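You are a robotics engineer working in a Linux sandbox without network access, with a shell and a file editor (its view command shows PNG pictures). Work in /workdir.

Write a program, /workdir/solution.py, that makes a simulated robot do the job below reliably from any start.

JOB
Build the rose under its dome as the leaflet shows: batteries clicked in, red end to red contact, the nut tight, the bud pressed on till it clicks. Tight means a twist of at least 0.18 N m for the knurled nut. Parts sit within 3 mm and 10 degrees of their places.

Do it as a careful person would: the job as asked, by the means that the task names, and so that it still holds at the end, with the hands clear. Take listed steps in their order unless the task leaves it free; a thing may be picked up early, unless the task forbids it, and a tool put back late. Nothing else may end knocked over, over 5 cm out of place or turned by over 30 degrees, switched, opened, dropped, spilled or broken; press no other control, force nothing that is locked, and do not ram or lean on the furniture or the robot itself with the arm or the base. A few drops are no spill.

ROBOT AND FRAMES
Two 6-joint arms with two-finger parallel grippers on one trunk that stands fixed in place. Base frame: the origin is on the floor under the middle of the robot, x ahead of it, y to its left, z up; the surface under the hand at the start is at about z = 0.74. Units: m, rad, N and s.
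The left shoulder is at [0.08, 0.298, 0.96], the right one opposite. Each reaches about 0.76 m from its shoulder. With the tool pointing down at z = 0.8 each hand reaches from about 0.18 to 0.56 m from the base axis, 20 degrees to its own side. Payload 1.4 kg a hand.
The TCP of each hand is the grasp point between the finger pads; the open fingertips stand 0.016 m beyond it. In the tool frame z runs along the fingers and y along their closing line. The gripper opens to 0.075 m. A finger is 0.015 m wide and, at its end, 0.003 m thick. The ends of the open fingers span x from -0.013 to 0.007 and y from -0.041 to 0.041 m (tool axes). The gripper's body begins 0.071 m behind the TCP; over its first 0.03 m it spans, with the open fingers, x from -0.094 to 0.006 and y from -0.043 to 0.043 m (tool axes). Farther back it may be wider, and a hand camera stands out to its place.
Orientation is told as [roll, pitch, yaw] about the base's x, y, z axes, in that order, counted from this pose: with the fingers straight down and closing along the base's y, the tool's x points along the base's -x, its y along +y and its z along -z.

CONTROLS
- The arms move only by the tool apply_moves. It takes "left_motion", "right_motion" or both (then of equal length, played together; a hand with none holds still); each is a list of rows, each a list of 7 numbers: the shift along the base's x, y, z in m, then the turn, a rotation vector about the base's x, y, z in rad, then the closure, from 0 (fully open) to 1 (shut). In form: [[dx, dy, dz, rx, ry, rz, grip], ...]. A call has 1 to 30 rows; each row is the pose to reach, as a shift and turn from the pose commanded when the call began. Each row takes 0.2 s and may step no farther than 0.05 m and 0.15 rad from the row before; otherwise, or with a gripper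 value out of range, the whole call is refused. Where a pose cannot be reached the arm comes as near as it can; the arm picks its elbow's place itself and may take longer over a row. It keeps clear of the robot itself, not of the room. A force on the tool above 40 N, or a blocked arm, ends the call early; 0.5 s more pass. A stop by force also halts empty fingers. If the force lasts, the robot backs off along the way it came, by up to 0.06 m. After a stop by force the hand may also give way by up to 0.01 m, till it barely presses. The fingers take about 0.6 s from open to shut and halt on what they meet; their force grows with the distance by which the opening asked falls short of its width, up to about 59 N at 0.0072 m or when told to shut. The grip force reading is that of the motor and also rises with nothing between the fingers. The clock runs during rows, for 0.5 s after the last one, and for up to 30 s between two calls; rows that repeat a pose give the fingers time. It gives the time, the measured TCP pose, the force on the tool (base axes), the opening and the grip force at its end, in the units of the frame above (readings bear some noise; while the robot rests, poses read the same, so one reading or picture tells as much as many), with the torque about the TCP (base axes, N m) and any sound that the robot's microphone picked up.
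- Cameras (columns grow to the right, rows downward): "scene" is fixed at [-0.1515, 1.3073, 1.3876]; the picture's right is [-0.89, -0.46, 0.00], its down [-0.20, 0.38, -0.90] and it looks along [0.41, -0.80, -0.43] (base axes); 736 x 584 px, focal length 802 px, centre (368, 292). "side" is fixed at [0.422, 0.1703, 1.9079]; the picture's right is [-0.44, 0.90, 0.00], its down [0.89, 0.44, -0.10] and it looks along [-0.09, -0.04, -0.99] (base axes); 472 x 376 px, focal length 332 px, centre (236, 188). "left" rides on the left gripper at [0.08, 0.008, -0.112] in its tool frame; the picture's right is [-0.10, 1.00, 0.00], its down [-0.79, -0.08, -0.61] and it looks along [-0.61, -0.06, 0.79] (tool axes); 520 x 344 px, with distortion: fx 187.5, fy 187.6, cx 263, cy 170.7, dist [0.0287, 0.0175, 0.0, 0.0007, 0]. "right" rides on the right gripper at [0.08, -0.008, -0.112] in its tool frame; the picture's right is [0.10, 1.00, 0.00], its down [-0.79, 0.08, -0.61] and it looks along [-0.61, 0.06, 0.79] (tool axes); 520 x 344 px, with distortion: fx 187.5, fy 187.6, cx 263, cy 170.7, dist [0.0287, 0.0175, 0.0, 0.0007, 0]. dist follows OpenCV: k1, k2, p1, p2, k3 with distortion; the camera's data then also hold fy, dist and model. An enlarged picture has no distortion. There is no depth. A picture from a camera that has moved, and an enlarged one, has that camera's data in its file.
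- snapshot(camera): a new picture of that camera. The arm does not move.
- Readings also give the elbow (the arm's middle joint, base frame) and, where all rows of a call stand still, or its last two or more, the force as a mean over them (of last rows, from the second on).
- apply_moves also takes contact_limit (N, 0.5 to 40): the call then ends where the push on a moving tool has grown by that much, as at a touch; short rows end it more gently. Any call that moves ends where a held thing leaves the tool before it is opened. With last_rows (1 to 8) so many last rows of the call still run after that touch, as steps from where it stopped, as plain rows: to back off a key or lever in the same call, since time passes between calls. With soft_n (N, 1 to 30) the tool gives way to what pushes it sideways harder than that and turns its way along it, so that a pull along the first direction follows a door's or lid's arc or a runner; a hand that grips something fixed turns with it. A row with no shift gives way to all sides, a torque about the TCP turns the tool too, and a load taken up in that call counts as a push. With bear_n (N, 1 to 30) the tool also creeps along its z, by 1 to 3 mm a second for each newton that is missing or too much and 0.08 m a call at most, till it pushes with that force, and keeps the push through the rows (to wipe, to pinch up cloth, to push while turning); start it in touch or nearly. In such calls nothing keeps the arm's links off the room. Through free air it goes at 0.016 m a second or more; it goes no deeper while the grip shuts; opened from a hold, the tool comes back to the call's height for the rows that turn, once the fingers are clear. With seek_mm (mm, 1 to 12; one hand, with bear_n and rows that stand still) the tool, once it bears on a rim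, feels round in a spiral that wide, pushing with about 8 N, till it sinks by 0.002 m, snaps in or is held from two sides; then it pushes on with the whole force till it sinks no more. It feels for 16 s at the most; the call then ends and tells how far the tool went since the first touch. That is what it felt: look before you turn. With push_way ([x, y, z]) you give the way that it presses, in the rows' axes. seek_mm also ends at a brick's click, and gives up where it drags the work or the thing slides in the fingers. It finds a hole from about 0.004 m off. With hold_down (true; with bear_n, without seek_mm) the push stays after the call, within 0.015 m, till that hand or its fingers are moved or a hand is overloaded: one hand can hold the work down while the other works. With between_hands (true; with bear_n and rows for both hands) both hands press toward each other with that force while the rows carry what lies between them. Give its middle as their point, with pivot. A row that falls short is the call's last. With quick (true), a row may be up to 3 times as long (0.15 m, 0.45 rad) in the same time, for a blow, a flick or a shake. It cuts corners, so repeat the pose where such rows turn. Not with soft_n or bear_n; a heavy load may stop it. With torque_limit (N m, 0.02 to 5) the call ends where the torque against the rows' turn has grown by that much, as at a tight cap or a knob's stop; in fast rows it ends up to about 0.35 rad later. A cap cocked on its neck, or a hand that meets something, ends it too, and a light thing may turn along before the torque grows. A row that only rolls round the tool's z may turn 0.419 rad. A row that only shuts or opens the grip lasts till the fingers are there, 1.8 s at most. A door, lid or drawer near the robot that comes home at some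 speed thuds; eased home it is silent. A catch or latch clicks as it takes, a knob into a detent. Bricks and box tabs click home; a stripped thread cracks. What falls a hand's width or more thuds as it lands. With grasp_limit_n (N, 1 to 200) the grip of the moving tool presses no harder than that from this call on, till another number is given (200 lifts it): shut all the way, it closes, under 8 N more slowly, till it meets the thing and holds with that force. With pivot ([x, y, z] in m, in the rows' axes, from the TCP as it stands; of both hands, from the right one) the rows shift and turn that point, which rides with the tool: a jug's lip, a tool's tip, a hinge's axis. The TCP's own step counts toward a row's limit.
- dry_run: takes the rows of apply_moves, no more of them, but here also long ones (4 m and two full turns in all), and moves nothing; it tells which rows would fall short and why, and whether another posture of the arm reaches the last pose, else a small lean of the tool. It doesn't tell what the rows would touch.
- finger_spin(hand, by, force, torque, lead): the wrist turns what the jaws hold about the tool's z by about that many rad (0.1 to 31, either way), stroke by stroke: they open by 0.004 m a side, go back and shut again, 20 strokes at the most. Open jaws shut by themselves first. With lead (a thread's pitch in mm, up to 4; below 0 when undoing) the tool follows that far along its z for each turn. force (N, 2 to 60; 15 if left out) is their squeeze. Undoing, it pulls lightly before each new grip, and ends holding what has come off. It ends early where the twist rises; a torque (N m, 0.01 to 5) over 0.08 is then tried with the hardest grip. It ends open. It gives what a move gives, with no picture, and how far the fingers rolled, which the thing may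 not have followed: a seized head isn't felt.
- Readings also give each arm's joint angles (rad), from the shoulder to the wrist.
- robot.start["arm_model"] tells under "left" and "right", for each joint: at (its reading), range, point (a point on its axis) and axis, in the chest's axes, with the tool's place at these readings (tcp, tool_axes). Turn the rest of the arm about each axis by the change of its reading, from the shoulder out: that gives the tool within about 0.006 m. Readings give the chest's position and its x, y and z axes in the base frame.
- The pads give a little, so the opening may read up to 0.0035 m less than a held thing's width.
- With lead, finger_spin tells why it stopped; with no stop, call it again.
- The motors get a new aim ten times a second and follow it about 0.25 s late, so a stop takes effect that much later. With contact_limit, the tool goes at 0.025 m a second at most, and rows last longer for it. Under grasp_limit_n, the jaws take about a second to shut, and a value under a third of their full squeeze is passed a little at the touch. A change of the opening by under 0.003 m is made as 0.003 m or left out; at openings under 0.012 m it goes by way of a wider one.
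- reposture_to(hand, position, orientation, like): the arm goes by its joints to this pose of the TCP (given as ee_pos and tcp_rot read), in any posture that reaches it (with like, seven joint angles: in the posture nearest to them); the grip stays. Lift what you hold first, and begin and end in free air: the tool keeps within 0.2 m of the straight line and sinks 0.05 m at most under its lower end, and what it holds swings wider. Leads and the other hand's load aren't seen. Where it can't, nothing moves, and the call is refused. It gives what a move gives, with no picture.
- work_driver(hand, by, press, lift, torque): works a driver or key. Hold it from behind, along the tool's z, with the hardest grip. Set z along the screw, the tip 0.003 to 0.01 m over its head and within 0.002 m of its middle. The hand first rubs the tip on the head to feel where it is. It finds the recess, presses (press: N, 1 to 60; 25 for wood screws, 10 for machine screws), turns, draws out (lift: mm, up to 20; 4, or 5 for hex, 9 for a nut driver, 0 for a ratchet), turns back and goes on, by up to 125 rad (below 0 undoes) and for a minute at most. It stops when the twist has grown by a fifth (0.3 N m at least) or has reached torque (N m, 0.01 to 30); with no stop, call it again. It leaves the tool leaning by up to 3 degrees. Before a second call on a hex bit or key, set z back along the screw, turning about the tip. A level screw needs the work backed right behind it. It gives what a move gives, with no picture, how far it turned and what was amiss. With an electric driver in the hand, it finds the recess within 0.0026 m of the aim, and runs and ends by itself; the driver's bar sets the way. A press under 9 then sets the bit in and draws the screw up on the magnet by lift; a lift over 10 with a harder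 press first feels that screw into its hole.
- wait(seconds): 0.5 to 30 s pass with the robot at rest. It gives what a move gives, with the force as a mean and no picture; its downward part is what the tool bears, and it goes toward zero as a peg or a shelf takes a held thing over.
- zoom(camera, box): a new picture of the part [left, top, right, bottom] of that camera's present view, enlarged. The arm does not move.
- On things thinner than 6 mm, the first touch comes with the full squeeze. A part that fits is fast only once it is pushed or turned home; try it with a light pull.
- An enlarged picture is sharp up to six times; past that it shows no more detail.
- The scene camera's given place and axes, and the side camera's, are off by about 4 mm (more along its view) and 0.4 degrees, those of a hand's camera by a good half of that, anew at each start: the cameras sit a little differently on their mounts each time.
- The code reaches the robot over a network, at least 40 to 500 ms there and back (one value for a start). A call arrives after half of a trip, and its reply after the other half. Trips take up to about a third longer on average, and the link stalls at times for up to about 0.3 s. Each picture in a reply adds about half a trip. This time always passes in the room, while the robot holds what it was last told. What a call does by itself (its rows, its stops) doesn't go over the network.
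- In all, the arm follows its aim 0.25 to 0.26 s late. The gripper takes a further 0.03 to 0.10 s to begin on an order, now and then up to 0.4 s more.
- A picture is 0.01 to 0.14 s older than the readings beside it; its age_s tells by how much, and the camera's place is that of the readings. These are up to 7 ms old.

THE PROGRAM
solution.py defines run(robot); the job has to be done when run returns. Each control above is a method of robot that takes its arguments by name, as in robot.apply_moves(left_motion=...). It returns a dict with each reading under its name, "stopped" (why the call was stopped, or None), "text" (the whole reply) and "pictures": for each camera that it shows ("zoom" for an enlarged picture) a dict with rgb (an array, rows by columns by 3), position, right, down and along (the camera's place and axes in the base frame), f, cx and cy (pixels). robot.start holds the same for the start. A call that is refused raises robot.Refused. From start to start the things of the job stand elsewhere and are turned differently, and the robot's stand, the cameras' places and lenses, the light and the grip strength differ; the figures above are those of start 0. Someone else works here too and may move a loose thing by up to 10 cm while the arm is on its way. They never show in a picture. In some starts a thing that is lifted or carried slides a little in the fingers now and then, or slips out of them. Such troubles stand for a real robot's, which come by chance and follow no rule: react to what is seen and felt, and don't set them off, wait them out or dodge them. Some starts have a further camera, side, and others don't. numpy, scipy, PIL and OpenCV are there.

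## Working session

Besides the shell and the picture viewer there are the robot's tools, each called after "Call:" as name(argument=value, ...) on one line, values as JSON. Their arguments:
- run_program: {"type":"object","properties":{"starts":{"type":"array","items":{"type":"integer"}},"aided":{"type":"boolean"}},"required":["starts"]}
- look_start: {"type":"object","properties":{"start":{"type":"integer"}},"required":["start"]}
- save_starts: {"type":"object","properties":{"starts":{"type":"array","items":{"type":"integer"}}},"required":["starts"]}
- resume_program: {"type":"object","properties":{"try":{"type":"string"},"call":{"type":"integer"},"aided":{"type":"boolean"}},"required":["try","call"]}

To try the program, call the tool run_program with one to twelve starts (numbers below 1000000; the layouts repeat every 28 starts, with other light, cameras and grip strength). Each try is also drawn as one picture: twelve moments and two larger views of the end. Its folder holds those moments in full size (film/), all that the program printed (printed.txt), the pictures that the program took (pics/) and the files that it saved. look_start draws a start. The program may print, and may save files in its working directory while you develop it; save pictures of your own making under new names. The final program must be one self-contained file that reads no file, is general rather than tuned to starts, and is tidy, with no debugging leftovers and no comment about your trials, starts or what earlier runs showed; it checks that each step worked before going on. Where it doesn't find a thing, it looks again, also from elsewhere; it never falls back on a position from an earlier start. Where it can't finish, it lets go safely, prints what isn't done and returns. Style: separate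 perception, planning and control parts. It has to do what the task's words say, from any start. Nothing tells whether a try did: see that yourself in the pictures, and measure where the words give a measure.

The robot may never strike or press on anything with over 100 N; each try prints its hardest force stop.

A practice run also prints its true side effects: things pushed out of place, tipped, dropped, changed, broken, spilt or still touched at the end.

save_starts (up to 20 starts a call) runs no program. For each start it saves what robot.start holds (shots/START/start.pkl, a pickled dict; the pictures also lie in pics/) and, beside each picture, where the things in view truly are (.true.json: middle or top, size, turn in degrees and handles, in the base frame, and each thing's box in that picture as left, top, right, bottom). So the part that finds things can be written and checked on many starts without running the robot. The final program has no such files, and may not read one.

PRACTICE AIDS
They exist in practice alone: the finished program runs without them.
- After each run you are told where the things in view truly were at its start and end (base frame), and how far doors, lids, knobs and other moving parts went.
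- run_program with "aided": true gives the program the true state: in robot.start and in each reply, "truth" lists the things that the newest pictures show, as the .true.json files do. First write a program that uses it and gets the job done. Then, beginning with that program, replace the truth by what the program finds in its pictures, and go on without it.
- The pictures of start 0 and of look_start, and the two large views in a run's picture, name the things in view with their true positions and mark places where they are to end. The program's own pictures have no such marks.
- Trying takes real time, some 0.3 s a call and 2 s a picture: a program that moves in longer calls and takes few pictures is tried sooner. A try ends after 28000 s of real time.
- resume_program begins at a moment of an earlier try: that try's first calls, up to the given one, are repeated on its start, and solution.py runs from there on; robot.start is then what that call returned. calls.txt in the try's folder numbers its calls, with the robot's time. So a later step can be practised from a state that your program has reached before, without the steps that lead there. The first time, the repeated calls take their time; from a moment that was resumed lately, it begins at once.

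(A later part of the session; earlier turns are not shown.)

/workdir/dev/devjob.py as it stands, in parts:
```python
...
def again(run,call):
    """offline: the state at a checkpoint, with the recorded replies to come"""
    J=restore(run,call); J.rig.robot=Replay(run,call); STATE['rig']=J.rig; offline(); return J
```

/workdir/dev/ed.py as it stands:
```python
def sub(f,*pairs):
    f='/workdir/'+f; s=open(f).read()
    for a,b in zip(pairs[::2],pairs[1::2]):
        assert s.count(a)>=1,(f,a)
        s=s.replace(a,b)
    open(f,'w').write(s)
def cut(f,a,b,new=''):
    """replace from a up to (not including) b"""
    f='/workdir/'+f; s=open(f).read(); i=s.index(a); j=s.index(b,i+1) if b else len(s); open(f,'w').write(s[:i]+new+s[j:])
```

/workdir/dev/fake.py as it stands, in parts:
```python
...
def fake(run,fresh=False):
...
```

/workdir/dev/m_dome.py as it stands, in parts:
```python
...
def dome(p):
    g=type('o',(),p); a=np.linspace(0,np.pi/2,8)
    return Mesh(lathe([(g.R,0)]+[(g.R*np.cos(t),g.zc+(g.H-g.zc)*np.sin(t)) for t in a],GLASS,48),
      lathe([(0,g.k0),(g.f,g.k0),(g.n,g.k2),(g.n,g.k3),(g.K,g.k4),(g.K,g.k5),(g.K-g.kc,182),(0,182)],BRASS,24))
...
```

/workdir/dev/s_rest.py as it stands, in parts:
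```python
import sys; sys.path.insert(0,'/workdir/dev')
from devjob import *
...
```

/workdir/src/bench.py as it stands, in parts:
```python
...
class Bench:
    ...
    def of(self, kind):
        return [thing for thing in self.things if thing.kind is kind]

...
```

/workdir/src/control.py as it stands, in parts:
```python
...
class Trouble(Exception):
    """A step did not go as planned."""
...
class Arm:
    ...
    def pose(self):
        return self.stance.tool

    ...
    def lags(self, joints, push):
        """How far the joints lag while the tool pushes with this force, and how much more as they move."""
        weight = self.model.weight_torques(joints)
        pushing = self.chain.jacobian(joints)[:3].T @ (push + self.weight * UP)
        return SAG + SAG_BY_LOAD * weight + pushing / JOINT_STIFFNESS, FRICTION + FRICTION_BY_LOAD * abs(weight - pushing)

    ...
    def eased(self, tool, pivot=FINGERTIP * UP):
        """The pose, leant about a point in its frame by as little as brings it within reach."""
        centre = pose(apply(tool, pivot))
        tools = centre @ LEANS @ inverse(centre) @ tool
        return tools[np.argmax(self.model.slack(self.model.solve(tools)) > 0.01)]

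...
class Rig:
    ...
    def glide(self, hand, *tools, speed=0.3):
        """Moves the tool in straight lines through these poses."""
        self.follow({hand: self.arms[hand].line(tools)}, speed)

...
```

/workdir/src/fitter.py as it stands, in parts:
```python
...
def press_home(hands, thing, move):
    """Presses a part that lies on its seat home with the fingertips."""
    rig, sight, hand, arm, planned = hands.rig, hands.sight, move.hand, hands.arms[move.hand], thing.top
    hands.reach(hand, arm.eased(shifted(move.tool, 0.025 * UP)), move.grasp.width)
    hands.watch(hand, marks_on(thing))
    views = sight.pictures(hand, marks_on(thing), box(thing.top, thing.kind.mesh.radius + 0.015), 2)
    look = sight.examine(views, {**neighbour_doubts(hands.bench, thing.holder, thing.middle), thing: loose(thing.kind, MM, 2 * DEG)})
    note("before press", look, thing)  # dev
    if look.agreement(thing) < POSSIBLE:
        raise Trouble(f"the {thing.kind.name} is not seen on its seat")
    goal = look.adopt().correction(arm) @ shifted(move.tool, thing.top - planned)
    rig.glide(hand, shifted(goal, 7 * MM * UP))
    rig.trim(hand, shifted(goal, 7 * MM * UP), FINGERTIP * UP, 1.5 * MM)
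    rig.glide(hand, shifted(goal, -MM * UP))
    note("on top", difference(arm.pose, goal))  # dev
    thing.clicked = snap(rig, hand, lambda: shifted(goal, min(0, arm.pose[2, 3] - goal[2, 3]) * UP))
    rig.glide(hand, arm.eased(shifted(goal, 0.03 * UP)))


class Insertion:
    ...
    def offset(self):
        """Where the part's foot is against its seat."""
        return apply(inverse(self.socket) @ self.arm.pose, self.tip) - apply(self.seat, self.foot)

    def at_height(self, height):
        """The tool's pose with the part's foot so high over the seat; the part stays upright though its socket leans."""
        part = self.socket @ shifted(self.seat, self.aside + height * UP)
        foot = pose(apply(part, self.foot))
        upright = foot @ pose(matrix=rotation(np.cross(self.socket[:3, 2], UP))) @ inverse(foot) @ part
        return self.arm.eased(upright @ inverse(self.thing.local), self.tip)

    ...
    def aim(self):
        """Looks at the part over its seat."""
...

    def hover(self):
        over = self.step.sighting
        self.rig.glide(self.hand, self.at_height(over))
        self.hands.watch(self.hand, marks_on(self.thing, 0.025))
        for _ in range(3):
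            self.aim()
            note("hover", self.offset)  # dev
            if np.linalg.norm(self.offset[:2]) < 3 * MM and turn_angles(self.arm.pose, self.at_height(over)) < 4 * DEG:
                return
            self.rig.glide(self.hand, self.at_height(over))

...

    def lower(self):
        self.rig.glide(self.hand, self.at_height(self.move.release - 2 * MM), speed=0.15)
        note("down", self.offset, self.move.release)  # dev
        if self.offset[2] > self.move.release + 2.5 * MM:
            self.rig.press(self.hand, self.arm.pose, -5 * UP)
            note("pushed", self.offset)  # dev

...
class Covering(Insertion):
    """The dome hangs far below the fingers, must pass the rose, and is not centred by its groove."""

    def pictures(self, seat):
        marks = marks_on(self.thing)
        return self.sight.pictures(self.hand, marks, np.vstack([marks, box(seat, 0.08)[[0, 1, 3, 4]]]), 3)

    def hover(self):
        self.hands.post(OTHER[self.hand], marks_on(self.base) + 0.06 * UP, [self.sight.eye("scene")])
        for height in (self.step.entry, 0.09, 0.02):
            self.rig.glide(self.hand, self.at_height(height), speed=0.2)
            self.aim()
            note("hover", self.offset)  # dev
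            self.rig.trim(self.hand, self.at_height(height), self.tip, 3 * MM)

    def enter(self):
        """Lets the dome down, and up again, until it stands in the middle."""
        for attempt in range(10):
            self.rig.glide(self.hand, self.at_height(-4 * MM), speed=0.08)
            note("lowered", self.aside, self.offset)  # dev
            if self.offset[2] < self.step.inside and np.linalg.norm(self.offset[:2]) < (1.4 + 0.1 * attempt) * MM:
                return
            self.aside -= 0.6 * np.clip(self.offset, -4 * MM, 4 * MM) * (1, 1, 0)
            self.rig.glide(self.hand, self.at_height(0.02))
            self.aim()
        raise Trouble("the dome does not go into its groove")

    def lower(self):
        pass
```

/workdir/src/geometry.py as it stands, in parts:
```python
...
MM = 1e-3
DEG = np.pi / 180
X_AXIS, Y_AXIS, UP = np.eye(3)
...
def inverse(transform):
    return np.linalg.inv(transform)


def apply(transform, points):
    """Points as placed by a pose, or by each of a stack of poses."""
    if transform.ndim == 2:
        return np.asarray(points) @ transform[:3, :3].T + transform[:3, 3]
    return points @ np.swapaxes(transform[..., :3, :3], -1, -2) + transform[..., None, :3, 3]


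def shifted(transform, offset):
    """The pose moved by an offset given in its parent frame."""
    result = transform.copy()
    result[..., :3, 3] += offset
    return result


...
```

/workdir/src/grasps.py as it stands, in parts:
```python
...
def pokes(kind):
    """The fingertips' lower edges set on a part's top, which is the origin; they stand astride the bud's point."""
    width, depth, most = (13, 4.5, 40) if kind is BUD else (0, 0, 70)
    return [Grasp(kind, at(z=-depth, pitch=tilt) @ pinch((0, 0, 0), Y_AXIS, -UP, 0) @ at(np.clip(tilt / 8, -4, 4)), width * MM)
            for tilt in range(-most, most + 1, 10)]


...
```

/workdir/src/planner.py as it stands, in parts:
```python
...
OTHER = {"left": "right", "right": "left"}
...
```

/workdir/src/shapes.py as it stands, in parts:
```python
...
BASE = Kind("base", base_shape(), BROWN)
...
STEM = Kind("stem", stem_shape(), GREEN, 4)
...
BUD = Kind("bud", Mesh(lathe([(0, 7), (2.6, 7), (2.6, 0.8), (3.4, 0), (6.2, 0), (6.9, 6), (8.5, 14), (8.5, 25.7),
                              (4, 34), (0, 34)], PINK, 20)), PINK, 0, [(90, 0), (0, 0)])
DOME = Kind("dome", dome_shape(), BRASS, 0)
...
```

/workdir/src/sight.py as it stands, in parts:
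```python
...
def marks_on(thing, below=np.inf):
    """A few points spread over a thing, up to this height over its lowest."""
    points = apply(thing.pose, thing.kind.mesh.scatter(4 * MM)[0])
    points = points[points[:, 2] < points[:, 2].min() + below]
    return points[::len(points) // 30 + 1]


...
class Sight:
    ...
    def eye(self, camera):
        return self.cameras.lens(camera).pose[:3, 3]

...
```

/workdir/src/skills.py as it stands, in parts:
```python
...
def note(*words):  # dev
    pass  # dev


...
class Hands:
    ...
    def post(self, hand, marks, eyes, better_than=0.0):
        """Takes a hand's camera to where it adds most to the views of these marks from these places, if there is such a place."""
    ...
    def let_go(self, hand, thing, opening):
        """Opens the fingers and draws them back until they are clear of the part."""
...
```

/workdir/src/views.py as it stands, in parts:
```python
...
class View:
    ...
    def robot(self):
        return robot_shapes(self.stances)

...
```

Call:
run_program(starts=[19,20,21,22])

```text
start 19: the program ran to its end; ended at 592 s after 588 calls; force stops 0; side effects: none; picture: runs/028_start19/film.png
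truly, at the start (base frame, m): dome base middle [0.461, -0.204, 0.767], turned -93.0 degrees; battery cover middle [0.374, -0.516, 0.747], turned 12.0 degrees; rose stem middle [0.485, -0.081, 0.799], turned -85.0 degrees; rose leaf middle [0.285, -0.147, 0.745], turned -168.0 degrees; rose leaf middle [0.433, 0.073, 0.749], turned 93.0 degrees; rose leaf middle [0.621, -0.053, 0.745], turned -95.0 degrees; rose calyx middle [0.644, 0.198, 0.75], turned -21.0 degrees; outer petal middle [0.71, 0.027, 0.744], turned 172.0 degrees; outer petal middle [0.704, 0.144, 0.744], turned -98.0 degrees; outer petal middle [0.567, 0.186, 0.744], turned 120.0 degrees; outer petal middle [0.516, -0.28, 0.744], turned -100.0 degrees; large petal ring middle [0.49, 0.112, 0.776], turned 101.0 degrees; small petal ring middle [0.509, 0.222, 0.757], turned 167.0 degrees; clear dome middle [0.571, -0.512, 0.831], turned 16.0 degrees; battery middle [0.617, -0.192, 0.747], turned 55.0 degrees; battery middle [0.458, -0.394, 0.747], turned -35.0 degrees
truly, at the end (base frame, m): dome base middle [0.461, -0.204, 0.767], turned -93.0 degrees; battery cover middle [0.374, -0.516, 0.747], turned 12.0 degrees; rose stem middle [0.51, -0.359, 0.745], turned -7.0 degrees; rose leaf middle [0.285, -0.147, 0.745], turned -168.0 degrees; rose leaf middle [0.433, 0.073, 0.749], turned 93.0 degrees; rose leaf middle [0.621, -0.053, 0.745], turned -95.0 degrees; rose calyx middle [0.644, 0.198, 0.75], turned -21.0 degrees; outer petal middle [0.71, 0.027, 0.744], turned 172.0 degrees; outer petal middle [0.704, 0.144, 0.744], turned -98.0 degrees; outer petal middle [0.567, 0.186, 0.744], turned 120.0 degrees; outer petal middle [0.516, -0.28, 0.744], turned -100.0 degrees; large petal ring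 middle [0.49, 0.112, 0.776], turned 100.0 degrees; small petal ring middle [0.509, 0.222, 0.757], turned 167.0 degrees; clear dome middle [0.571, -0.512, 0.831], turned 16.0 degrees; battery middle [0.617, -0.192, 0.747], turned 55.0 degrees; battery middle [0.458, -0.394, 0.747], turned -35.0 degrees
bud: it is not in its seat
stem: stopped in row 12 (right hand): the held thing left the tool; the commanded pose is now the measured one
stem: the stem is not to be found
stem: the stem is not to be found
Not done: stem, bud, dome

start 20: the program ran to its end; ended at 311 s after 316 calls; force stops 0; side effects: none; picture: runs/028_start20/film.png
truly, at the start (base frame, m): dome base middle [0.476, 0.084, 0.767], turned -95.0 degrees; battery cover middle [0.428, -0.226, 0.747], turned 98.0 degrees; rose stem middle [0.497, 0.256, 0.799], turned -96.0 degrees; rose leaf middle [0.573, 0.545, 0.745], turned 12.0 degrees; rose leaf middle [0.391, 0.552, 0.745], turned 91.0 degrees; rose leaf middle [0.423, 0.301, 0.757], turned -68.0 degrees; rose calyx middle [0.27, 0.303, 0.75], turned 16.0 degrees; outer petal middle [0.277, 0.523, 0.744], turned -69.0 degrees; outer petal middle [0.646, 0.468, 0.744], turned -70.0 degrees; outer petal middle [0.539, 0.192, 0.744], turned 20.0 degrees; outer petal middle [0.32, 0.068, 0.744], turned 64.0 degrees; large petal ring middle [0.55, 0.43, 0.776], turned 2.0 degrees; small petal ring middle [0.626, 0.161, 0.757], turned -35.0 degrees; clear dome middle [0.612, -0.199, 0.831], turned 82.0 degrees; battery middle [0.291, 0.204, 0.747], turned -102.0 degrees; battery middle [0.513, -0.054, 0.747], turned -13.0 degrees
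truly, at the end (base frame, m): dome base middle [0.476, 0.084, 0.767], turned -95.0 degrees; battery cover middle [0.428, -0.226, 0.747], turned 98.0 degrees; rose stem middle [0.476, 0.083, 0.826], turned -95.0 degrees; rose leaf middle [0.573, 0.545, 0.745], turned 12.0 degrees; rose leaf middle [0.391, 0.552, 0.745], turned 91.0 degrees; rose leaf middle [0.423, 0.301, 0.757], turned -68.0 degrees; rose calyx middle [0.27, 0.303, 0.75], turned 16.0 degrees; outer petal middle [0.277, 0.523, 0.744], turned -69.0 degrees; outer petal middle [0.646, 0.468, 0.744], turned -70.0 degrees; outer petal middle [0.539, 0.192, 0.744], turned 20.0 degrees; outer petal middle [0.32, 0.068, 0.744], turned 64.0 degrees; large petal ring middle [0.55, 0.43, 0.776], turned 2.0 degrees; small petal ring middle [0.626, 0.161, 0.757], turned -35.0 degrees; clear dome middle [0.476, 0.082, 0.861], turned 151.0 degrees; battery middle [0.291, 0.204, 0.747], turned -102.0 degrees; battery middle [0.513, -0.054, 0.747], turned -13.0 degrees
bud: stopped in row 4 (left hand): the held thing left the tool; the commanded pose is now the measured one
dome: the dome does not go into its groove
The rose stands under its dome.

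start 21: the program ran to its end; ended at 727 s after 600 calls; force stops 0; side effects: rs stem on the floor; rs bud on the floor; picture: runs/028_start21/film.png
truly, at the start (base frame, m): dome base middle [0.369, -0.202, 0.767], turned 108.0 degrees; battery cover middle [0.321, -0.499, 0.747], turned -93.0 degrees; rose stem middle [0.488, -0.065, 0.799], turned -90.0 degrees; rose leaf middle [0.294, 0.039, 0.75], turned -15.0 degrees; rose leaf middle [0.418, 0.095, 0.75], turned 128.0 degrees; rose leaf middle [0.386, -0.004, 0.757], turned -172.0 degrees; rose calyx middle [0.671, 0.125, 0.75], turned -47.0 degrees; outer petal middle [0.496, 0.199, 0.744], turned 142.0 degrees; outer petal middle [0.608, 0.002, 0.744], turned 46.0 degrees; outer petal middle [0.583, -0.242, 0.744], turned 17.0 degrees; outer petal middle [0.525, -0.256, 0.744], turned 41.0 degrees; large petal ring middle [0.357, 0.245, 0.76], turned 44.0 degrees; small petal ring middle [0.595, -0.132, 0.757], turned -7.0 degrees; clear dome middle [0.574, -0.499, 0.831], turned 25.0 degrees; battery middle [0.502, -0.198, 0.747], turned -104.0 degrees; battery middle [0.431, -0.526, 0.747], turned -171.0 degrees
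truly, at the end (base frame, m): dome base middle [0.369, -0.202, 0.767], turned 108.0 degrees; battery cover middle [0.321, -0.499, 0.747], turned -93.0 degrees; rose stem middle [0.37, -0.515, 0.005], turned 25.0 degrees; rose leaf middle [0.294, 0.039, 0.75], turned -15.0 degrees; rose leaf middle [0.418, 0.095, 0.75], turned 128.0 degrees; rose leaf middle [0.386, -0.004, 0.757], turned -172.0 degrees; rose calyx middle [0.671, 0.125, 0.75], turned -47.0 degrees; outer petal middle [0.496, 0.199, 0.744], turned 142.0 degrees; outer petal middle [0.608, 0.002, 0.744], turned 46.0 degrees; outer petal middle [0.583, -0.242, 0.744], turned 17.0 degrees; outer petal middle [0.525, -0.256, 0.744], turned 41.0 degrees; large petal ring middle [0.357, 0.245, 0.76], turned 44.0 degrees; small petal ring middle [0.595, -0.132, 0.757], turned -7.0 degrees; clear dome middle [0.574, -0.499, 0.831], turned 25.0 degrees; battery middle [0.502, -0.198, 0.747], turned -104.0 degrees; battery middle [0.431, -0.526, 0.747], turned -171.0 degrees
bud: it is not in its seat
stem: stopped in row 9 (right hand): the held thing left the tool; the commanded pose is now the measured one
stem: the stem is not to be found
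stem: the stem is not to be found
Not done: stem, bud, dome

start 22: the program ran to its end; ended at 359 s after 284 calls; force stops 0; side effects: none; picture: runs/028_start22/film.png
truly, at the start (base frame, m): dome base middle [0.418, -0.209, 0.767], turned -93.0 degrees; battery cover middle [0.32, -0.529, 0.747], turned -27.0 degrees; rose stem middle [0.488, -0.065, 0.799], turned -90.0 degrees; rose leaf middle [0.296, 0.099, 0.75], turned 58.0 degrees; rose leaf middle [0.641, 0.09, 0.745], turned 96.0 degrees; rose leaf middle [0.283, -0.037, 0.745], turned -103.0 degrees; rose calyx middle [0.354, 0.218, 0.75], turned -127.0 degrees; outer petal middle [0.446, 0.261, 0.744], turned -75.0 degrees; outer petal middle [0.47, 0.224, 0.744], turned 18.0 degrees; outer petal middle [0.573, -0.087, 0.76], turned 86.0 degrees; outer petal middle [0.52, -0.167, 0.744], turned 13.0 degrees; large petal ring middle [0.662, 0.171, 0.76], turned 170.0 degrees; small petal ring middle [0.284, -0.199, 0.757], turned -20.0 degrees; clear dome middle [0.495, -0.465, 0.831], turned 9.0 degrees; battery middle [0.474, -0.351, 0.747], turned -160.0 degrees; battery middle [0.61, -0.286, 0.747], turned -39.0 degrees
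truly, at the end (base frame, m): dome base middle [0.418, -0.209, 0.767], turned -93.0 degrees; battery cover middle [0.32, -0.529, 0.747], turned -27.0 degrees; rose stem middle [0.417, -0.209, 0.826], turned -4.0 degrees; rose leaf middle [0.296, 0.099, 0.75], turned 58.0 degrees; rose leaf middle [0.641, 0.09, 0.745], turned 96.0 degrees; rose leaf middle [0.283, -0.037, 0.745], turned -103.0 degrees; rose calyx middle [0.354, 0.218, 0.75], turned -127.0 degrees; outer petal middle [0.446, 0.261, 0.744], turned -75.0 degrees; outer petal middle [0.47, 0.224, 0.744], turned 18.0 degrees; outer petal middle [0.572, -0.087, 0.76], turned 86.0 degrees; outer petal middle [0.52, -0.167, 0.744], turned 13.0 degrees; large petal ring middle [0.662, 0.171, 0.76], turned 170.0 degrees; small petal ring middle [0.284, -0.199, 0.757], turned -20.0 degrees; clear dome middle [0.417, -0.208, 0.861], turned 44.0 degrees; battery middle [0.474, -0.351, 0.747], turned -160.0 degrees; battery middle [0.61, -0.286, 0.747], turned -39.0 degrees
bud: something is in the way of the left hand
bud: stopped in row 3 (right hand): the held thing left the tool; the commanded pose is now the measured one
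dome: the dome does not go into its groove
The rose stands under its dome.
```

```bash
cd /workdir; for s in 19 20 21 22; do echo "--- $s"; sed -n '/===== stem/,$p' runs/028_start$s/notes.txt | grep -v "aim dome\|hover\|refit\|raw\|at grasp\|shut" | sed -n '/lowered/,$p' | cut -c1-140 | head -$([ $s = 19 -o $s = 21 ] && echo 16 || echo 40); done
```

```text
--- 19
[161] lowered [0. 0. 0.] [-0.1 -0.3 8.6] [ 0.1 -1.4 1. ] 5.0
[162] down [-0.4 -0.6 1. ] 3.1
[167] CHECK bud 0.87 d[-0.2 -0.3 0.3 0deg] stem 0.91 d[-0.0 -0.3 -0.3 1deg] [-0.2 -0.3 0. ] 0 ri/le/sc
[167] poke right 0.0 11.0
[171] before press bud 0.88 d[-0.0 -0.0 0.4 0deg] ri/le/sc
[175] on top [1.1 0.2 1.1 0deg]
[177] snap 16 [ 456. -204.2 918.7] snap 41.7
[181] CHECK bud 0.32 d[0.9 0.8 3.4 14deg] stem 0.75 d[0.4 0.4 1.3 2deg] [ 0.6 -1.5 21.1] 14 ri/le/sc
[195] CHECK bud 0.13 d[-1.8 2.0 -1.5 4deg] stem 0.09 d[-1.1 0.2 0.2 11deg] [-2.1 1.7 0.2] 3 le/le/ri/ri/sc/si
[195] audit bud 0.13 545
[195] audit stem 0.09 541
[195] TROUBLE it is not in its seat
[212] [ 0.2813 -0.235 ] [('nut', 0.8), ('nut', 0.7)]
[212] found nut 0.80 [ 280.5 -233.9 745. ] 2.0
[253] TROUBLE stopped in row 12 (right hand): the held thing left the tool; the commanded pose is now the measured one
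[338] [ 0.44 -0.352] [('bud', 0.79), ('bud', 0.78), ('bud', 0.65)]
--- 20
[187] lowered [0. 0. 0.] [0.6 0.3 7.7] [ 1.8 -0.9 1.8] 5.0
[188] down [ 2.9 -1.1 1.7] 3.1
[193] CHECK bud 0.90 d[0.5 -0.4 -0.6 0deg] stem 0.91 d[-0.1 -0.2 0.4 0deg] [ 0.5 -0.4 0. ] 0 le/si/sc
[193] poke left 0.0 21.0
[196] before press bud 0.90 d[-0.0 0.2 -0.5 1deg] le/sc
[198] on top [-0.1 1.6 0.6 0deg]
[200] snap 16 [471.7 77.9 919.9] snap 62.7
[201] TROUBLE stopped in row 4 (left hand): the held thing left the tool; the commanded pose is now the measured one
[205] CHECK bud 0.90 d[-0.5 0.2 -0.9 0deg] stem 0.91 d[-1.2 1.3 -0.1 2deg] [-0. -0. -0.4] 0 le/sc
[205] ===== bud t=196
[206] PLAN dome right 0.5 50.8
[210] before pick dome 0.81 d[-1.7 -1.1 1.1 0deg] ri/si
[215] hold dome 0.83 d[0.0 -0.9 0.3 0deg] ri/si
[215] seat 0.2 50.8 0.0
[231] lowered [0. 0. 0.] [-1.9 3.3 1.6]
[236] lowered [ 1.2 -2. 0. ] [-2.8 1.7 2.3]
[241] lowered [ 2.8 -3. 0. ] [-0.2 2.2 2. ]
[246] lowered [ 3. -4.3 0. ] [-1.1 2.1 7.2]
[251] lowered [ 3.6 -5.6 0. ] [-2.1 4.2 6.9]
[256] lowered [ 4.9 -8. 0. ] [ 0.1 -0.9 7. ]
[261] lowered [ 4.8 -7.5 0. ] [-2.7 0.2 6.8]
[266] lowered [ 6.4 -7.6 0. ] [-0.3 0.2 7.3]
[271] lowered [ 6.6 -7.7 0. ] [-0.6 1.5 7.6]
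[276] lowered [ 6.9 -8.6 0. ] [ 1.6 -1.5 8. ]
[281] TROUBLE the dome does not go into its groove
[283] hold dome 0.82 d[-0.6 0.8 -1.0 0deg] sc
[284] seat 0.4 67.0 0.0
[298] lowered [0. 0. 0.] [-2.6 2.5 1.3]
[303] lowered [ 1.5 -1.5 0. ] [-2.8 1.1 2.4]
[308] lowered [ 3.2 -2.2 0. ] [-1.1 0.8 2.3]
[314] CHECK dome 0.78 d[1.1 -0.5 1.0 0deg] base 0.71 d[-0.8 0.7 0.0 1deg] [ 1.1 -0.5 1. ] 0 ri/si/sc
[314] ===== dome t=303
--- 21
[152] lowered [0. 0. 0.] [0.1 1.1 8.1] [-1.9 -0.8 1.5] 5.0
[153] down [-1.5 -1. 1.4] 3.1
[158] CHECK bud 0.86 d[-0.1 -0.5 -0.0 1deg] stem 0.90 d[0.1 0.2 0.3 0deg] [-0.1 -0.5 0. ] 1 le/sc/si
[158] poke right 0.0 11.0
[162] before press bud 0.87 d[-0.0 0.2 0.2 0deg] ri/sc
[164] on top [0.3 0.5 0.1 0deg]
[166] snap 16 [ 365. -200.8 920.9] snap 32.2
[169] CHECK bud 0.45 d[-1.0 6.1 8.4 15deg] stem 0.70 d[0.7 -0.7 0.9 1deg] [-1.1 -0.4 24. ] 14 ri/sc
[182] CHECK bud 0.07 d[-0.3 0.2 0.5 2deg] stem 0.07 d[0.1 0.5 -0.0 0deg] [-0.5 -0. 2.1] 1 le/le/ri/ri/sc/si
[182] audit bud 0.07 576
[182] audit stem 0.07 534
[182] TROUBLE it is not in its seat
[257] TROUBLE stopped in row 9 (right hand): the held thing left the tool; the commanded pose is now the measured one
[429] TROUBLE the stem is not to be found
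[600] TROUBLE the stem is not to be found
--- 22
[151] lowered [0. 0. 0.] [-1. -0.1 8.1] [-1.2 -0.4 1.8] 5.0
[152] down [-2.2 -1. 1.9] 3.1
[157] CHECK bud 0.86 d[-0.2 -0.4 -0.7 0deg] stem 0.91 d[0.0 -0.1 -0.1 0deg] [-0.2 -0.4 0. ] 0 le/sc/si
[157] poke right 0.0 11.0
[161] before press bud 0.89 d[-0.0 0.2 -0.1 0deg] ri/sc
[163] on top [1.2 -0.5 0.6 0deg]
[165] snap 16 [ 419.2 -213.1 922.8] snap 40.5
[166] TROUBLE stopped in row 3 (right hand): the held thing left the tool; the commanded pose is now the measured one
[170] CHECK bud 0.89 d[0.2 0.3 -1.1 0deg] stem 0.91 d[-0.1 -0.1 -0.3 0deg] [-0. 0.1 0.1] 0 ri/sc
[170] ===== bud t=214
[171] PLAN dome right 0.2 30.9
[174] before pick dome 0.78 d[-0.6 0.9 0.1 0deg] ri/sc
[179] hold dome 0.75 d[-2.8 -0.6 -2.0 0deg] ri/sc
[179] seat 0.1 30.8 0.0
[197] lowered [0. 0. 0.] [-1.2 2.7 1.8]
[203] lowered [ 0.7 -1.6 0. ] [-1.7 6.2 4.6]
[209] lowered [ 1.7 -4. 0. ] [ 0.2 -0.6 6.3]
[215] lowered [ 1.7 -3.7 0. ] [ 0.2 -0.9 6.1]
[221] lowered [ 1.5 -3.1 0. ] [1. 0.8 6.2]
[227] lowered [ 1. -3.6 0. ] [1.2 0.1 6.4]
[233] lowered [ 0.3 -3.7 0. ] [ 0.3 -1.4 7.1]
[239] lowered [ 0.1 -2.9 0. ] [-2.4 4.1 2.5]
[245] lowered [ 1.5 -5.3 0. ] [-0.2 3.4 6.7]
[251] lowered [ 1.6 -7.3 0. ] [-2.3 4.2 6.9]
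[257] TROUBLE the dome does not go into its groove
[260] hold dome 0.78 d[0.1 -0.0 -0.2 0deg] ri/sc
[261] seat 0.2 48.5 0.0
[276] lowered [0. 0. 0.] [-0.7 0.1 1.1]
[282] CHECK dome 0.78 d[-0.5 -0.2 0.7 0deg] base 0.71 d[-0.1 -0.3 0.1 0deg] [-0.5 -0.2 0.7] 0 ri/sc/le
[282] ===== dome t=349
```

```bash
cd /workdir; export OMP_NUM_THREADS=1; sed -n '/===== bud/,$p' runs/028_start22/notes.txt | cut -c1-140 | head -34; cd dev; cat > t.py <<'EOF'
from devjob import *
import fitter
for run,call in (('028_start22',170),('028_start20',205)):
    J=again(run,call); rig=J.rig; old=rig.play; dome=J.bench.of(DOME)[0]; base=J.bench.of(BASE)[0]
    def play(poses,*a,**k):
        old(poses,*a,**k)
        if dome.holder and dome.holder.hand in poses:
            arm=dome.holder; st,fr=arm.lags(arm.joints,np.zeros(3)); P=dome.pose; u=inverse(dome.local)[:3,2]
            print(rig.robot.n,'foot',((P[:3,3]-base.pose[:3,3])*1e3-(0,0,30)).round(1),'knob',((apply(P,[0,0,.175])-base.pose[:3,3])*1e3-(0,0,205)).round(1),'tool %.1f'%(np.arccos(-u[2])/DEG),'lag',((arm.stance.lag-st)/fr).round(1))
    rig.play=play
    try: J.run()
    except End as e: print(e)
    except Exception as e: print(e)
EOF
timeout 500 python3 t.py | awk 'NR<=26 || (NR>=44 && NR<=64)'
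```

```text
[170] ===== bud t=214
[171] PLAN dome right 0.2 30.9
[174] before pick dome 0.78 d[-0.6 0.9 0.1 0deg] ri/sc
[175] at grasp [-0.2 -0.5 1.4] elbow 1.40
[176] shut 22.7 50.0
[179] hold dome 0.75 d[-2.8 -0.6 -2.0 0deg] ri/sc
[179] seat 0.1 30.8 0.0
[186] aim dome 0.74 d[-1.2 -0.5 0.6 1deg] base 0.75 d[0.4 -0.6 -0.1 0deg] ri/sc/le/si
[186] hover [ 0.8 -1.2 155.4]
[191] aim dome 0.74 d[0.9 0.7 -0.7 1deg] base 0.73 d[-0.2 0.2 -0.1 0deg] ri/sc/le/si
[191] hover [ 1. -1. 90.7]
[196] aim dome 0.73 d[-0.2 0.2 0.3 0deg] base 0.71 d[-0.0 0.2 0.0 0deg] ri/sc/le/si
[196] hover [-0. 0.1 21.1]
[197] lowered [0. 0. 0.] [-1.2 2.7 1.8]
[202] aim dome 0.73 d[-0.2 0.1 0.1 0deg] base 0.71 d[0.0 0.2 0.0 0deg] ri/sc/le/si
[203] lowered [ 0.7 -1.6 0. ] [-1.7 6.2 4.6]
[208] aim dome 0.72 d[-0.4 -0.4 0.1 0deg] base 0.69 d[0.1 -0.3 0.0 0deg] ri/sc/le/si
[209] lowered [ 1.7 -4. 0. ] [ 0.2 -0.6 6.3]
[214] aim dome 0.71 d[2.3 -1.0 -1.4 2deg] base 0.69 d[-0.0 -0.2 0.1 0deg] ri/sc/le/si
[215] lowered [ 1.7 -3.7 0. ] [ 0.2 -0.9 6.1]
[220] aim dome 0.71 d[0.9 0.1 -0.6 1deg] base 0.70 d[0.1 0.1 0.1 0deg] ri/sc/le/si
[221] lowered [ 1.5 -3.1 0. ] [1. 0.8 6.2]
[226] aim dome 0.73 d[1.9 -0.3 -1.2 2deg] base 0.70 d[0.0 -0.2 0.0 0deg] ri/sc/si/le
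[227] lowered [ 1. -3.6 0. ] [1.2 0.1 6.4]
[232] aim dome 0.76 d[2.4 0.8 -1.7 2deg] base 0.71 d[-0.4 0.5 0.1 0deg] ri/sc/si/le
[233] lowered [ 0.3 -3.7 0. ] [ 0.3 -1.4 7.1]
[238] aim dome 0.77 d[1.6 0.3 -1.2 2deg] base 0.69 d[0.0 -0.1 0.1 0deg] ri/sc/si/le
[239] lowered [ 0.1 -2.9 0. ] [-2.4 4.1 2.5]
[244] aim dome 0.76 d[1.7 0.4 -1.3 2deg] base 0.69 d[-0.1 0.2 0.1 0deg] ri/sc/si/le
[245] lowered [ 1.5 -5.3 0. ] [-0.2 3.4 6.7]
[250] aim dome 0.75 d[2.2 0.0 -1.9 2deg] base 0.69 d[0.1 -0.1 0.1 0deg] ri/sc/si/le
[251] lowered [ 1.6 -7.3 0. ] [-2.3 4.2 6.9]
[256] aim dome 0.76 d[3.2 0.1 -2.8 3deg] base 0.70 d[0.1 -0.2 0.1 0deg] ri/sc/si/le
[257] TROUBLE the dome does not go into its groove
177 foot [  73.3 -254.2    1.6] knob [  75.8 -254.7    1.6] tool 30.0 lag [ 0.8 -0.9 -1.7  0.6  1.   0.8]
180 foot [ -1.6   0.5 156.3] knob [ -0.8   0.1 156.3] tool 29.8 lag [ 1.6  0.9  0.9 -1.6  0.   1.2]
182 foot [ -1.7  -0.7 155.2] knob [ -0.6  -0.5 155.2] tool 29.8 lag [ 1.5  0.4  0.1 -1.3  1.3  1.4]
187 foot [ 1.5 -1.3 90.4] knob [ 2.4 -1.1 90.4] tool 28.5 lag [-0.6 -0.9  1.3 -2.8 -0.7 -0.5]
192 foot [ 0.2  0.4 22. ] knob [ 0.2  0.  22. ] tool 29.1 lag [ 1.7 -0.   1.4 -2.6  1.6  1.2]
197 foot [3.8 1.4 2.7] knob [2.3 1.3 2.7] tool 28.8 lag [ 0.2  1.6  3.2 -3.4 -0.8 -0.9]
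198 foot [-2.7 -0.  19.9] knob [-2.   0.2 19.9] tool 28.8 lag [-1.5 -1.  -1.3  0.6 -1.1 -0.9]
203 foot [7.6 2.1 5.2] knob [3.3 1.  5.2] tool 28.7 lag [-0.9  2.2  3.  -0.7 -0.2  0.1]
204 foot [-3.5 -1.7 20.8] knob [-3.4 -2.2 20.8] tool 28.7 lag [-0.  -0.7 -1.3  0.8  0.7  0.2]
209 foot [ 0.9 -0.2  6.9] knob [-1.9 -1.1  6.9] tool 32.3 lag [ 0.3  0.9  3.5 -4.7  0.9 -1.2]
210 foot [-6.3 -2.7 17.7] knob [-4.7 -2.3 17.7] tool 32.3 lag [ 0.1  1.  -2.2  0.6  0.8 -0.9]
215 foot [ 1.7 -0.4  6.8] knob [-0.7 -1.1  6.8] tool 34.5 lag [-1.3  0.8  3.7 -5.4 -1.4 -1.8]
216 foot [-2.6 -2.5 17.3] knob [-1.  -2.7 17.3] tool 34.5 lag [ 0.   0.3 -1.4  1.3  0.1 -0.8]
221 foot [ 4.1 -0.4  6.9] knob [ 1.7 -0.2  6.9] tool 35.2 lag [ 0.3  2.4  4.6 -5.9 -0.7  0.2]
222 foot [-1.8 -1.4 18.3] knob [-1.5 -1.2 18.3] tool 35.2 lag [-0.1 -0.9 -2.5  2.4 -1.1 -0.9]
227 foot [ 3.3 -1.3  6.6] knob [ 0.6 -1.1  6.5] tool 37.0 lag [-1.1  1.   3.9 -5.5 -1.7 -0.5]
228 foot [-4.   0.3 15.5] knob [-2.5  0.1 15.5] tool 37.0 lag [-0.1 -0.8 -2.8  2.3 -0.4  0.8]
233 foot [-2.3  1.1  7.2] knob [-4.2  0.4  7.1] tool 39.1 lag [ 1.8  1.   4.6 -7.4  1.6  1.4]
234 foot [-6.3  0.3 17. ] knob [-5.1  0.7 17. ] tool 39.1 lag [ 1.2  0.8 -2.1  1.3  1.2  1.3]
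239 foot [3.8 2.8 2.8] knob [0.9 1.8 2.7] tool 40.6 lag [ 1.   1.2  3.5 -0.9  0.8 -0.4]
240 foot [-7.9 -1.2 18.2] knob [-6.9 -0.5 18.2] tool 40.6 lag [-0.6 -1.2 -1.6  0.8 -0.9 -0.9]
245 foot [2.5 1.  6.5] knob [-1.5  0.   6.5] tool 42.2 lag [ 1.8  0.6  4.7 -2.7  1.6  0.8]
246 foot [-10.8  -1.9  19. ] knob [-10.4  -1.3  19. ] tool 42.2 lag [ 0.9 -0.3 -1.9  0.4  0.2  1. ]
251 foot [3.4 2.9 6.9] knob [-1.8  1.5  6.8] tool 44.4 lag [ 0.9  1.7  4.4  0.1 -0.2 -0.4]
252 foot [-12.3  -1.6  19.2] knob [-11.7  -1.5  19.2] tool 44.4 lag [-0.8 -0.9 -1.3  0.5 -0.9 -1.1]
257 foot [-12.6  -0.7 153.1] knob [-11.2  -0.9 153.1] tool 47.6 lag [-1.9  0.7 -2.1  1.2 -1.4 -2.1]
237 foot [-3.2 -1.1 15.1] knob [-3.  -0.6 15.1] tool 50.6 lag [ 1.4 -1.5 -1.2  2.5  1.1 -0.2]
241 foot [0.1 1.5 0.5] knob [-2.   0.2  0.5] tool 51.1 lag [ 1.6  0.2  2.7 -0.1  1.2  0.9]
242 foot [-4.6 -2.4 15. ] knob [-4.9 -1.8 15. ] tool 51.1 lag [ 1.6 -1.3 -2.1  3.9  1.3  2.2]
246 foot [0.5 2.4 5.5] knob [-2.8  0.6  5.4] tool 52.0 lag [ 1.3  1.5  3.9 -1.9  0.4  2.2]
247 foot [-7.5 -1.6 15.6] knob [-6.8 -1.3 15.6] tool 52.0 lag [ 1.4 -1.4 -0.9  1.5 -0.2  1.3]
251 foot [2.4 3.3 5.4] knob [-1.8  0.6  5.4] tool 53.9 lag [ 2.3 -0.2  3.4  1.9  1.6  1.7]
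252 foot [-8.3 -3.7 15. ] knob [-8.5 -3.5 15. ] tool 53.9 lag [ 1.7 -1.4 -2.1  4.   1.2  1.5]
256 foot [-2.1  1.3  5.9] knob [-4.7 -0.8  5.8] tool 56.5 lag [ 2.3  1.3  4.6 -2.2  2.   0.7]
257 foot [-7.1 -4.5 17.6] knob [-7.5 -3.7 17.6] tool 56.5 lag [ 1.3 -1.3 -0.8  1.5  0.3  1.5]
261 foot [-0.5  3.7  5.9] knob [-4.6  0.6  5.9] tool 58.5 lag [1.3 1.3 3.2 2.1 1.2 0.7]
262 foot [-8.2 -5.6 14.6] knob [-8.3 -4.5 14.6] tool 58.5 lag [ 0.5 -1.6 -1.8  3.7  0.6  2.3]
266 foot [-1.   1.   6.4] knob [-5.  -1.5  6.3] tool 61.3 lag [1.5 1.4 3.7 1.  1.6 1.3]
267 foot [-7.8 -5.6 15.9] knob [-7.8 -4.7 15.9] tool 61.3 lag [ 1.3 -1.7 -0.6  2.4  1.1  2. ]
271 foot [0.2 1.4 6.5] knob [-4.5 -1.5  6.4] tool 63.4 lag [1.5 1.3 3.5 2.5 1.  1.4]
272 foot [-7.4 -6.  16.7] knob [-8.8 -6.1 16.7] tool 63.4 lag [ 1.6 -1.3 -2.7  6.2  1.1  2.2]
276 foot [-3.  -0.3  7.2] knob [-6.4 -3.2  7.2] tool 65.4 lag [ 1.7  1.6  3.7 -0.7  0.9  0. ]
277 foot [-8.2 -5.7 15. ] knob [-8.4 -4.8 15. ] tool 65.4 lag [ 1.2 -1.6 -1.7  3.6 -0.7  1.7]
281 foot [ -8.8  -2.8 152.8] knob [ -8.2  -2.6 152.8] tool 66.3 lag [ 1.1 -0.3 -1.5  2.9  1.2  1. ]
dome: the dome does not go into its groove
282 foot [ -8.2  -3.4 189.5] knob [ -6.9  -2.9 189.5] tool 66.3 lag [ 1.   0.8 -2.   2.1  0.8  0.7]
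285 foot [  0.9   0.  156.6] knob [  1.1  -0.1 156.6] tool 66.2 lag [-0.3 -1.1  1.1 -1.   0.1 -0.8]
```

```bash
cd /workdir; cat > /tmp/e.py <<'EOF'
import sys; sys.path.insert(0,'/workdir/dev')
from ed import *
cut('src/fitter.py','''    def hover(self):
        self.hands.post(''','    def lower(self):\n        pass','''    def steer(self, height):
        """Moves the dome to a height and makes up for its miss in the moves to come; tells how far aside it is."""
        self.rig.glide(self.hand, self.at_height(height), speed=0.15)
        miss = self.offset - height * UP
        note("steer", height, self.aside, miss)  # dev
        self.aside -= 0.6 * np.clip(miss, -4 * MM, 4 * MM)
        return np.linalg.norm(miss[:2])

    def hover(self):
        self.hands.post(OTHER[self.hand], marks_on(self.base) + 0.06 * UP, [self.sight.eye("scene")])
        self.aim()
        for height in (self.step.entry - 8 * MM, 0.11, 0.07, 0.025):
            for _ in range(3):
                if self.steer(height) < 4.5 * MM:
                    break
        self.aim()

    def enter(self):
        """Lets the dome down in short stages until it hangs in the middle of its groove, and gives up its weight."""
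        height, last = 15 * MM, 1.5 * MM
        for attempt in range(25):
            aside = self.steer(height)
            if height == last and self.offset[2] < self.step.inside and aside < (1.2 + 0.04 * attempt) * MM:
                return
            if self.offset[2] > max(height + 3 * MM, self.step.mouth - MM) and height < self.step.mouth:
                height = 15 * MM
                self.steer(height)
                self.aim()
            elif aside < 2.4 * MM:
                height = max(last, height - 5.5 * MM)
        raise Trouble("the dome does not go into its groove")

''')
sub('src/fitter.py','''    rig.glide(hand, arm.eased(shifted(goal, 0.03 * UP)))
''','''    hands.let_go(hand, thing, move.grasp.width and 20 * MM)
''',' and gives up its weight."""',' ."""','groove, ."""','groove."""')
sub('src/grasps.py','(13, 4.5, 40)','(11, 3, 40)')
EOF
python3 /tmp/e.py
export OMP_NUM_THREADS=1; cd dev; cat > t.py <<'EOF'
from fake import *
J=fake('012_start8')
J.done|={s.name for s in STEPS if s.kind not in (STEM,BUD,DOME)}
STEPS[15].releases=np.array([.0031])
J.run()
EOF
timeout 300 python3 t.py; cut -c1-150 ../tmp/fake/notes.txt | grep -v "aim" | tail -5
```

```text
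The rose stands under its dome.
[40] steer 4.0 [ 0. -0.1 -0.1] [ 0. -0. -0.]
[41] steer 1.5 [ 0. -0.1 -0.1] [ 0. -0. -0.]
[44] raw [-0. -0. 0.]
[44] CHECK dome 0.90 d[0.0 0.0 0.0 0deg] base 0.90 d[0.0 0.0 0.0 0deg] [-0. -0. 0.] 0
[44] ===== dome t=90
```

Call:
run_program(starts=[23,24,25,26])

```text
start 23: the program ran to its end; ended at 365 s after 280 calls; force stops 0; side effects: none; picture: runs/029_start23/film.png
truly, at the start (base frame, m): dome base middle [0.467, 0.007, 0.767], turned -89.0 degrees; battery cover middle [0.304, -0.036, 0.747], turned -103.0 degrees; rose stem middle [0.504, 0.132, 0.799], turned -90.0 degrees; rose leaf middle [0.551, 0.422, 0.745], turned -78.0 degrees; rose leaf middle [0.426, 0.331, 0.75], turned -178.0 degrees; rose leaf middle [0.35, -0.101, 0.745], turned 75.0 degrees; rose calyx middle [0.399, 0.426, 0.75], turned -62.0 degrees; outer petal middle [0.459, 0.189, 0.744], turned 75.0 degrees; outer petal middle [0.705, 0.326, 0.744], turned -69.0 degrees; outer petal middle [0.625, 0.22, 0.744], turned 171.0 degrees; outer petal middle [0.589, 0.081, 0.744], turned -55.0 degrees; large petal ring middle [0.31, 0.436, 0.76], turned -59.0 degrees; small petal ring middle [0.273, 0.317, 0.757], turned -176.0 degrees; clear dome middle [0.463, -0.351, 0.831], turned -8.0 degrees; battery middle [0.562, -0.203, 0.747], turned 49.0 degrees; battery middle [0.269, 0.077, 0.747], turned 68.0 degrees
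truly, at the end (base frame, m): dome base middle [0.467, 0.007, 0.767], turned -89.0 degrees; battery cover middle [0.304, -0.036, 0.747], turned -103.0 degrees; rose stem middle [0.467, 0.007, 0.826], turned -89.0 degrees; rose leaf middle [0.551, 0.422, 0.745], turned -78.0 degrees; rose leaf middle [0.426, 0.331, 0.75], turned -178.0 degrees; rose leaf middle [0.35, -0.101, 0.745], turned 75.0 degrees; rose calyx middle [0.399, 0.426, 0.75], turned -62.0 degrees; outer petal middle [0.459, 0.189, 0.744], turned 75.0 degrees; outer petal middle [0.705, 0.326, 0.744], turned -69.0 degrees; outer petal middle [0.625, 0.22, 0.744], turned 171.0 degrees; outer petal middle [0.589, 0.081, 0.744], turned -55.0 degrees; large petal ring middle [0.31, 0.436, 0.76], turned -59.0 degrees; small petal ring middle [0.273, 0.317, 0.757], turned -176.0 degrees; clear dome middle [0.467, 0.007, 0.861], turned -29.0 degrees; battery middle [0.562, -0.203, 0.747], turned 49.0 degrees; battery middle [0.269, 0.077, 0.747], turned 68.0 degrees
dome: it is not in its seat
The rose stands under its dome.

start 24: the program ran to its end; ended at 110 s after 133 calls; force stops 0; side effects: none; picture: runs/029_start24/film.png
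truly, at the start (base frame, m): dome base middle [0.469, -0.15, 0.767], turned -81.0 degrees; battery cover middle [0.337, -0.394, 0.747], turned -106.0 degrees; rose stem middle [0.488, -0.015, 0.799], turned -90.0 degrees; rose leaf middle [0.403, 0.188, 0.757], turned -124.0 degrees; rose leaf middle [0.292, -0.002, 0.745], turned 35.0 degrees; rose leaf middle [0.327, -0.18, 0.745], turned 27.0 degrees; rose calyx middle [0.409, 0.084, 0.761], turned -179.0 degrees; outer petal middle [0.533, 0.28, 0.744], turned -107.0 degrees; outer petal middle [0.352, 0.322, 0.744], turned -158.0 degrees; outer petal middle [0.657, 0.204, 0.744], turned -51.0 degrees; outer petal middle [0.603, -0.021, 0.744], turned 82.0 degrees; large petal ring middle [0.356, 0.278, 0.76], turned -8.0 degrees; small petal ring middle [0.464, 0.289, 0.757], turned 38.0 degrees; clear dome middle [0.584, -0.499, 0.831], turned 18.0 degrees; battery middle [0.616, -0.387, 0.747], turned 11.0 degrees; battery middle [0.556, -0.331, 0.747], turned -63.0 degrees
truly, at the end (base frame, m): dome base middle [0.469, -0.15, 0.767], turned -81.0 degrees; battery cover middle [0.337, -0.394, 0.747], turned -106.0 degrees; rose stem middle [0.469, -0.15, 0.826], turned -81.0 degrees; rose leaf middle [0.403, 0.188, 0.757], turned -124.0 degrees; rose leaf middle [0.292, -0.002, 0.745], turned 35.0 degrees; rose leaf middle [0.327, -0.18, 0.745], turned 27.0 degrees; rose calyx middle [0.409, 0.084, 0.761], turned -179.0 degrees; outer petal middle [0.533, 0.28, 0.744], turned -107.0 degrees; outer petal middle [0.352, 0.322, 0.744], turned -158.0 degrees; outer petal middle [0.657, 0.204, 0.744], turned -51.0 degrees; outer petal middle [0.603, -0.021, 0.744], turned 82.0 degrees; large petal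 ring middle [0.356, 0.278, 0.76], turned -8.0 degrees; small petal ring middle [0.464, 0.289, 0.757], turned 38.0 degrees; clear dome middle [0.584, -0.499, 0.831], turned 18.0 degrees; battery middle [0.616, -0.387, 0.747], turned 11.0 degrees; battery middle [0.556, -0.331, 0.747], turned -63.0 degrees
bud: no hand can pick up the bud
bud: no hand can pick up the bud
bud: no hand can pick up the bud
Not done: bud, dome

start 25: the program ran to its end; ended at 209 s after 195 calls; force stops 0; side effects: none; picture: runs/029_start25/film.png
truly, at the start (base frame, m): dome base middle [0.458, -0.109, 0.767], turned -91.0 degrees; battery cover middle [0.296, -0.419, 0.747], turned 147.0 degrees; rose stem middle [0.488, 0.035, 0.799], turned -90.0 degrees; rose leaf middle [0.436, 0.118, 0.745], turned -95.0 degrees; rose leaf middle [0.315, -0.092, 0.745], turned 174.0 degrees; rose leaf middle [0.342, 0.048, 0.757], turned -128.0 degrees; rose calyx middle [0.504, 0.347, 0.75], turned 85.0 degrees; outer petal middle [0.643, 0.331, 0.744], turned -33.0 degrees; outer petal middle [0.575, 0.128, 0.76], turned 173.0 degrees; outer petal middle [0.595, 0.277, 0.744], turned -60.0 degrees; outer petal middle [0.685, -0.068, 0.744], turned -179.0 degrees; large petal ring middle [0.424, 0.336, 0.76], turned -72.0 degrees; small petal ring middle [0.531, 0.035, 0.773], turned 157.0 degrees; clear dome middle [0.57, -0.33, 0.831], turned 156.0 degrees; battery middle [0.318, -0.174, 0.747], turned -12.0 degrees; battery middle [0.447, -0.26, 0.747], turned -30.0 degrees
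truly, at the end (base frame, m): dome base middle [0.458, -0.109, 0.767], turned -91.0 degrees; battery cover middle [0.296, -0.419, 0.747], turned 147.0 degrees; rose stem middle [0.457, -0.109, 0.826], turned -1.0 degrees; rose leaf middle [0.436, 0.118, 0.745], turned -95.0 degrees; rose leaf middle [0.315, -0.092, 0.745], turned 174.0 degrees; rose leaf middle [0.342, 0.048, 0.757], turned -128.0 degrees; rose calyx middle [0.504, 0.347, 0.75], turned 85.0 degrees; outer petal middle [0.643, 0.331, 0.744], turned -33.0 degrees; outer petal middle [0.575, 0.128, 0.76], turned 180.0 degrees; outer petal middle [0.595, 0.277, 0.744], turned -60.0 degrees; outer petal middle [0.685, -0.068, 0.744], turned -179.0 degrees; large petal ring middle [0.424, 0.336, 0.76], turned -72.0 degrees; small petal ring middle [0.531, 0.035, 0.773], turned 157.0 degrees; clear dome middle [0.458, -0.109, 0.861], turned 140.0 degrees; battery middle [0.318, -0.174, 0.747], turned -12.0 degrees; battery middle [0.447, -0.26, 0.747], turned -30.0 degrees
The rose stands under its dome.

start 26: the program ran to its end; ended at 215 s after 215 calls; force stops 0; side effects: none; picture: runs/029_start26/film.png
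truly, at the start (base frame, m): dome base middle [0.512, -0.344, 0.767], turned 178.0 degrees; battery cover middle [0.354, -0.653, 0.747], turned 91.0 degrees; rose stem middle [0.492, -0.184, 0.799], turned -89.0 degrees; rose leaf middle [0.393, -0.02, 0.752], turned 10.0 degrees; rose leaf middle [0.264, 0.032, 0.75], turned 45.0 degrees; rose leaf middle [0.286, -0.172, 0.752], turned -156.0 degrees; rose calyx middle [0.37, 0.042, 0.761], turned -114.0 degrees; outer petal middle [0.545, 0.055, 0.76], turned -156.0 degrees; outer petal middle [0.646, 0.117, 0.744], turned 158.0 degrees; outer petal middle [0.573, 0.183, 0.744], turned -141.0 degrees; outer petal middle [0.368, -0.229, 0.744], turned -127.0 degrees; large petal ring middle [0.64, -0.026, 0.76], turned -120.0 degrees; small petal ring middle [0.629, -0.186, 0.757], turned 70.0 degrees; clear dome middle [0.564, -0.626, 0.831], turned 167.0 degrees; battery middle [0.455, -0.538, 0.747], turned -101.0 degrees; battery middle [0.381, -0.354, 0.747], turned 45.0 degrees
truly, at the end (base frame, m): dome base middle [0.512, -0.344, 0.767], turned 178.0 degrees; battery cover middle [0.354, -0.653, 0.747], turned 91.0 degrees; rose stem middle [0.513, -0.343, 0.826], turned -92.0 degrees; rose leaf middle [0.393, -0.02, 0.752], turned 10.0 degrees; rose leaf middle [0.264, 0.032, 0.75], turned 45.0 degrees; rose leaf middle [0.286, -0.172, 0.752], turned -156.0 degrees; rose calyx middle [0.37, 0.042, 0.761], turned -114.0 degrees; outer petal middle [0.545, 0.055, 0.76], turned -156.0 degrees; outer petal middle [0.646, 0.117, 0.744], turned 158.0 degrees; outer petal middle [0.573, 0.183, 0.744], turned -141.0 degrees; outer petal middle [0.368, -0.229, 0.744], turned -127.0 degrees; large petal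 ring middle [0.64, -0.026, 0.76], turned -120.0 degrees; small petal ring middle [0.629, -0.186, 0.757], turned 70.0 degrees; clear dome middle [0.512, -0.343, 0.861], turned 159.0 degrees; battery middle [0.455, -0.538, 0.747], turned -101.0 degrees; battery middle [0.381, -0.354, 0.747], turned 45.0 degrees
bud: it does not click
The rose stands under its dome.
```

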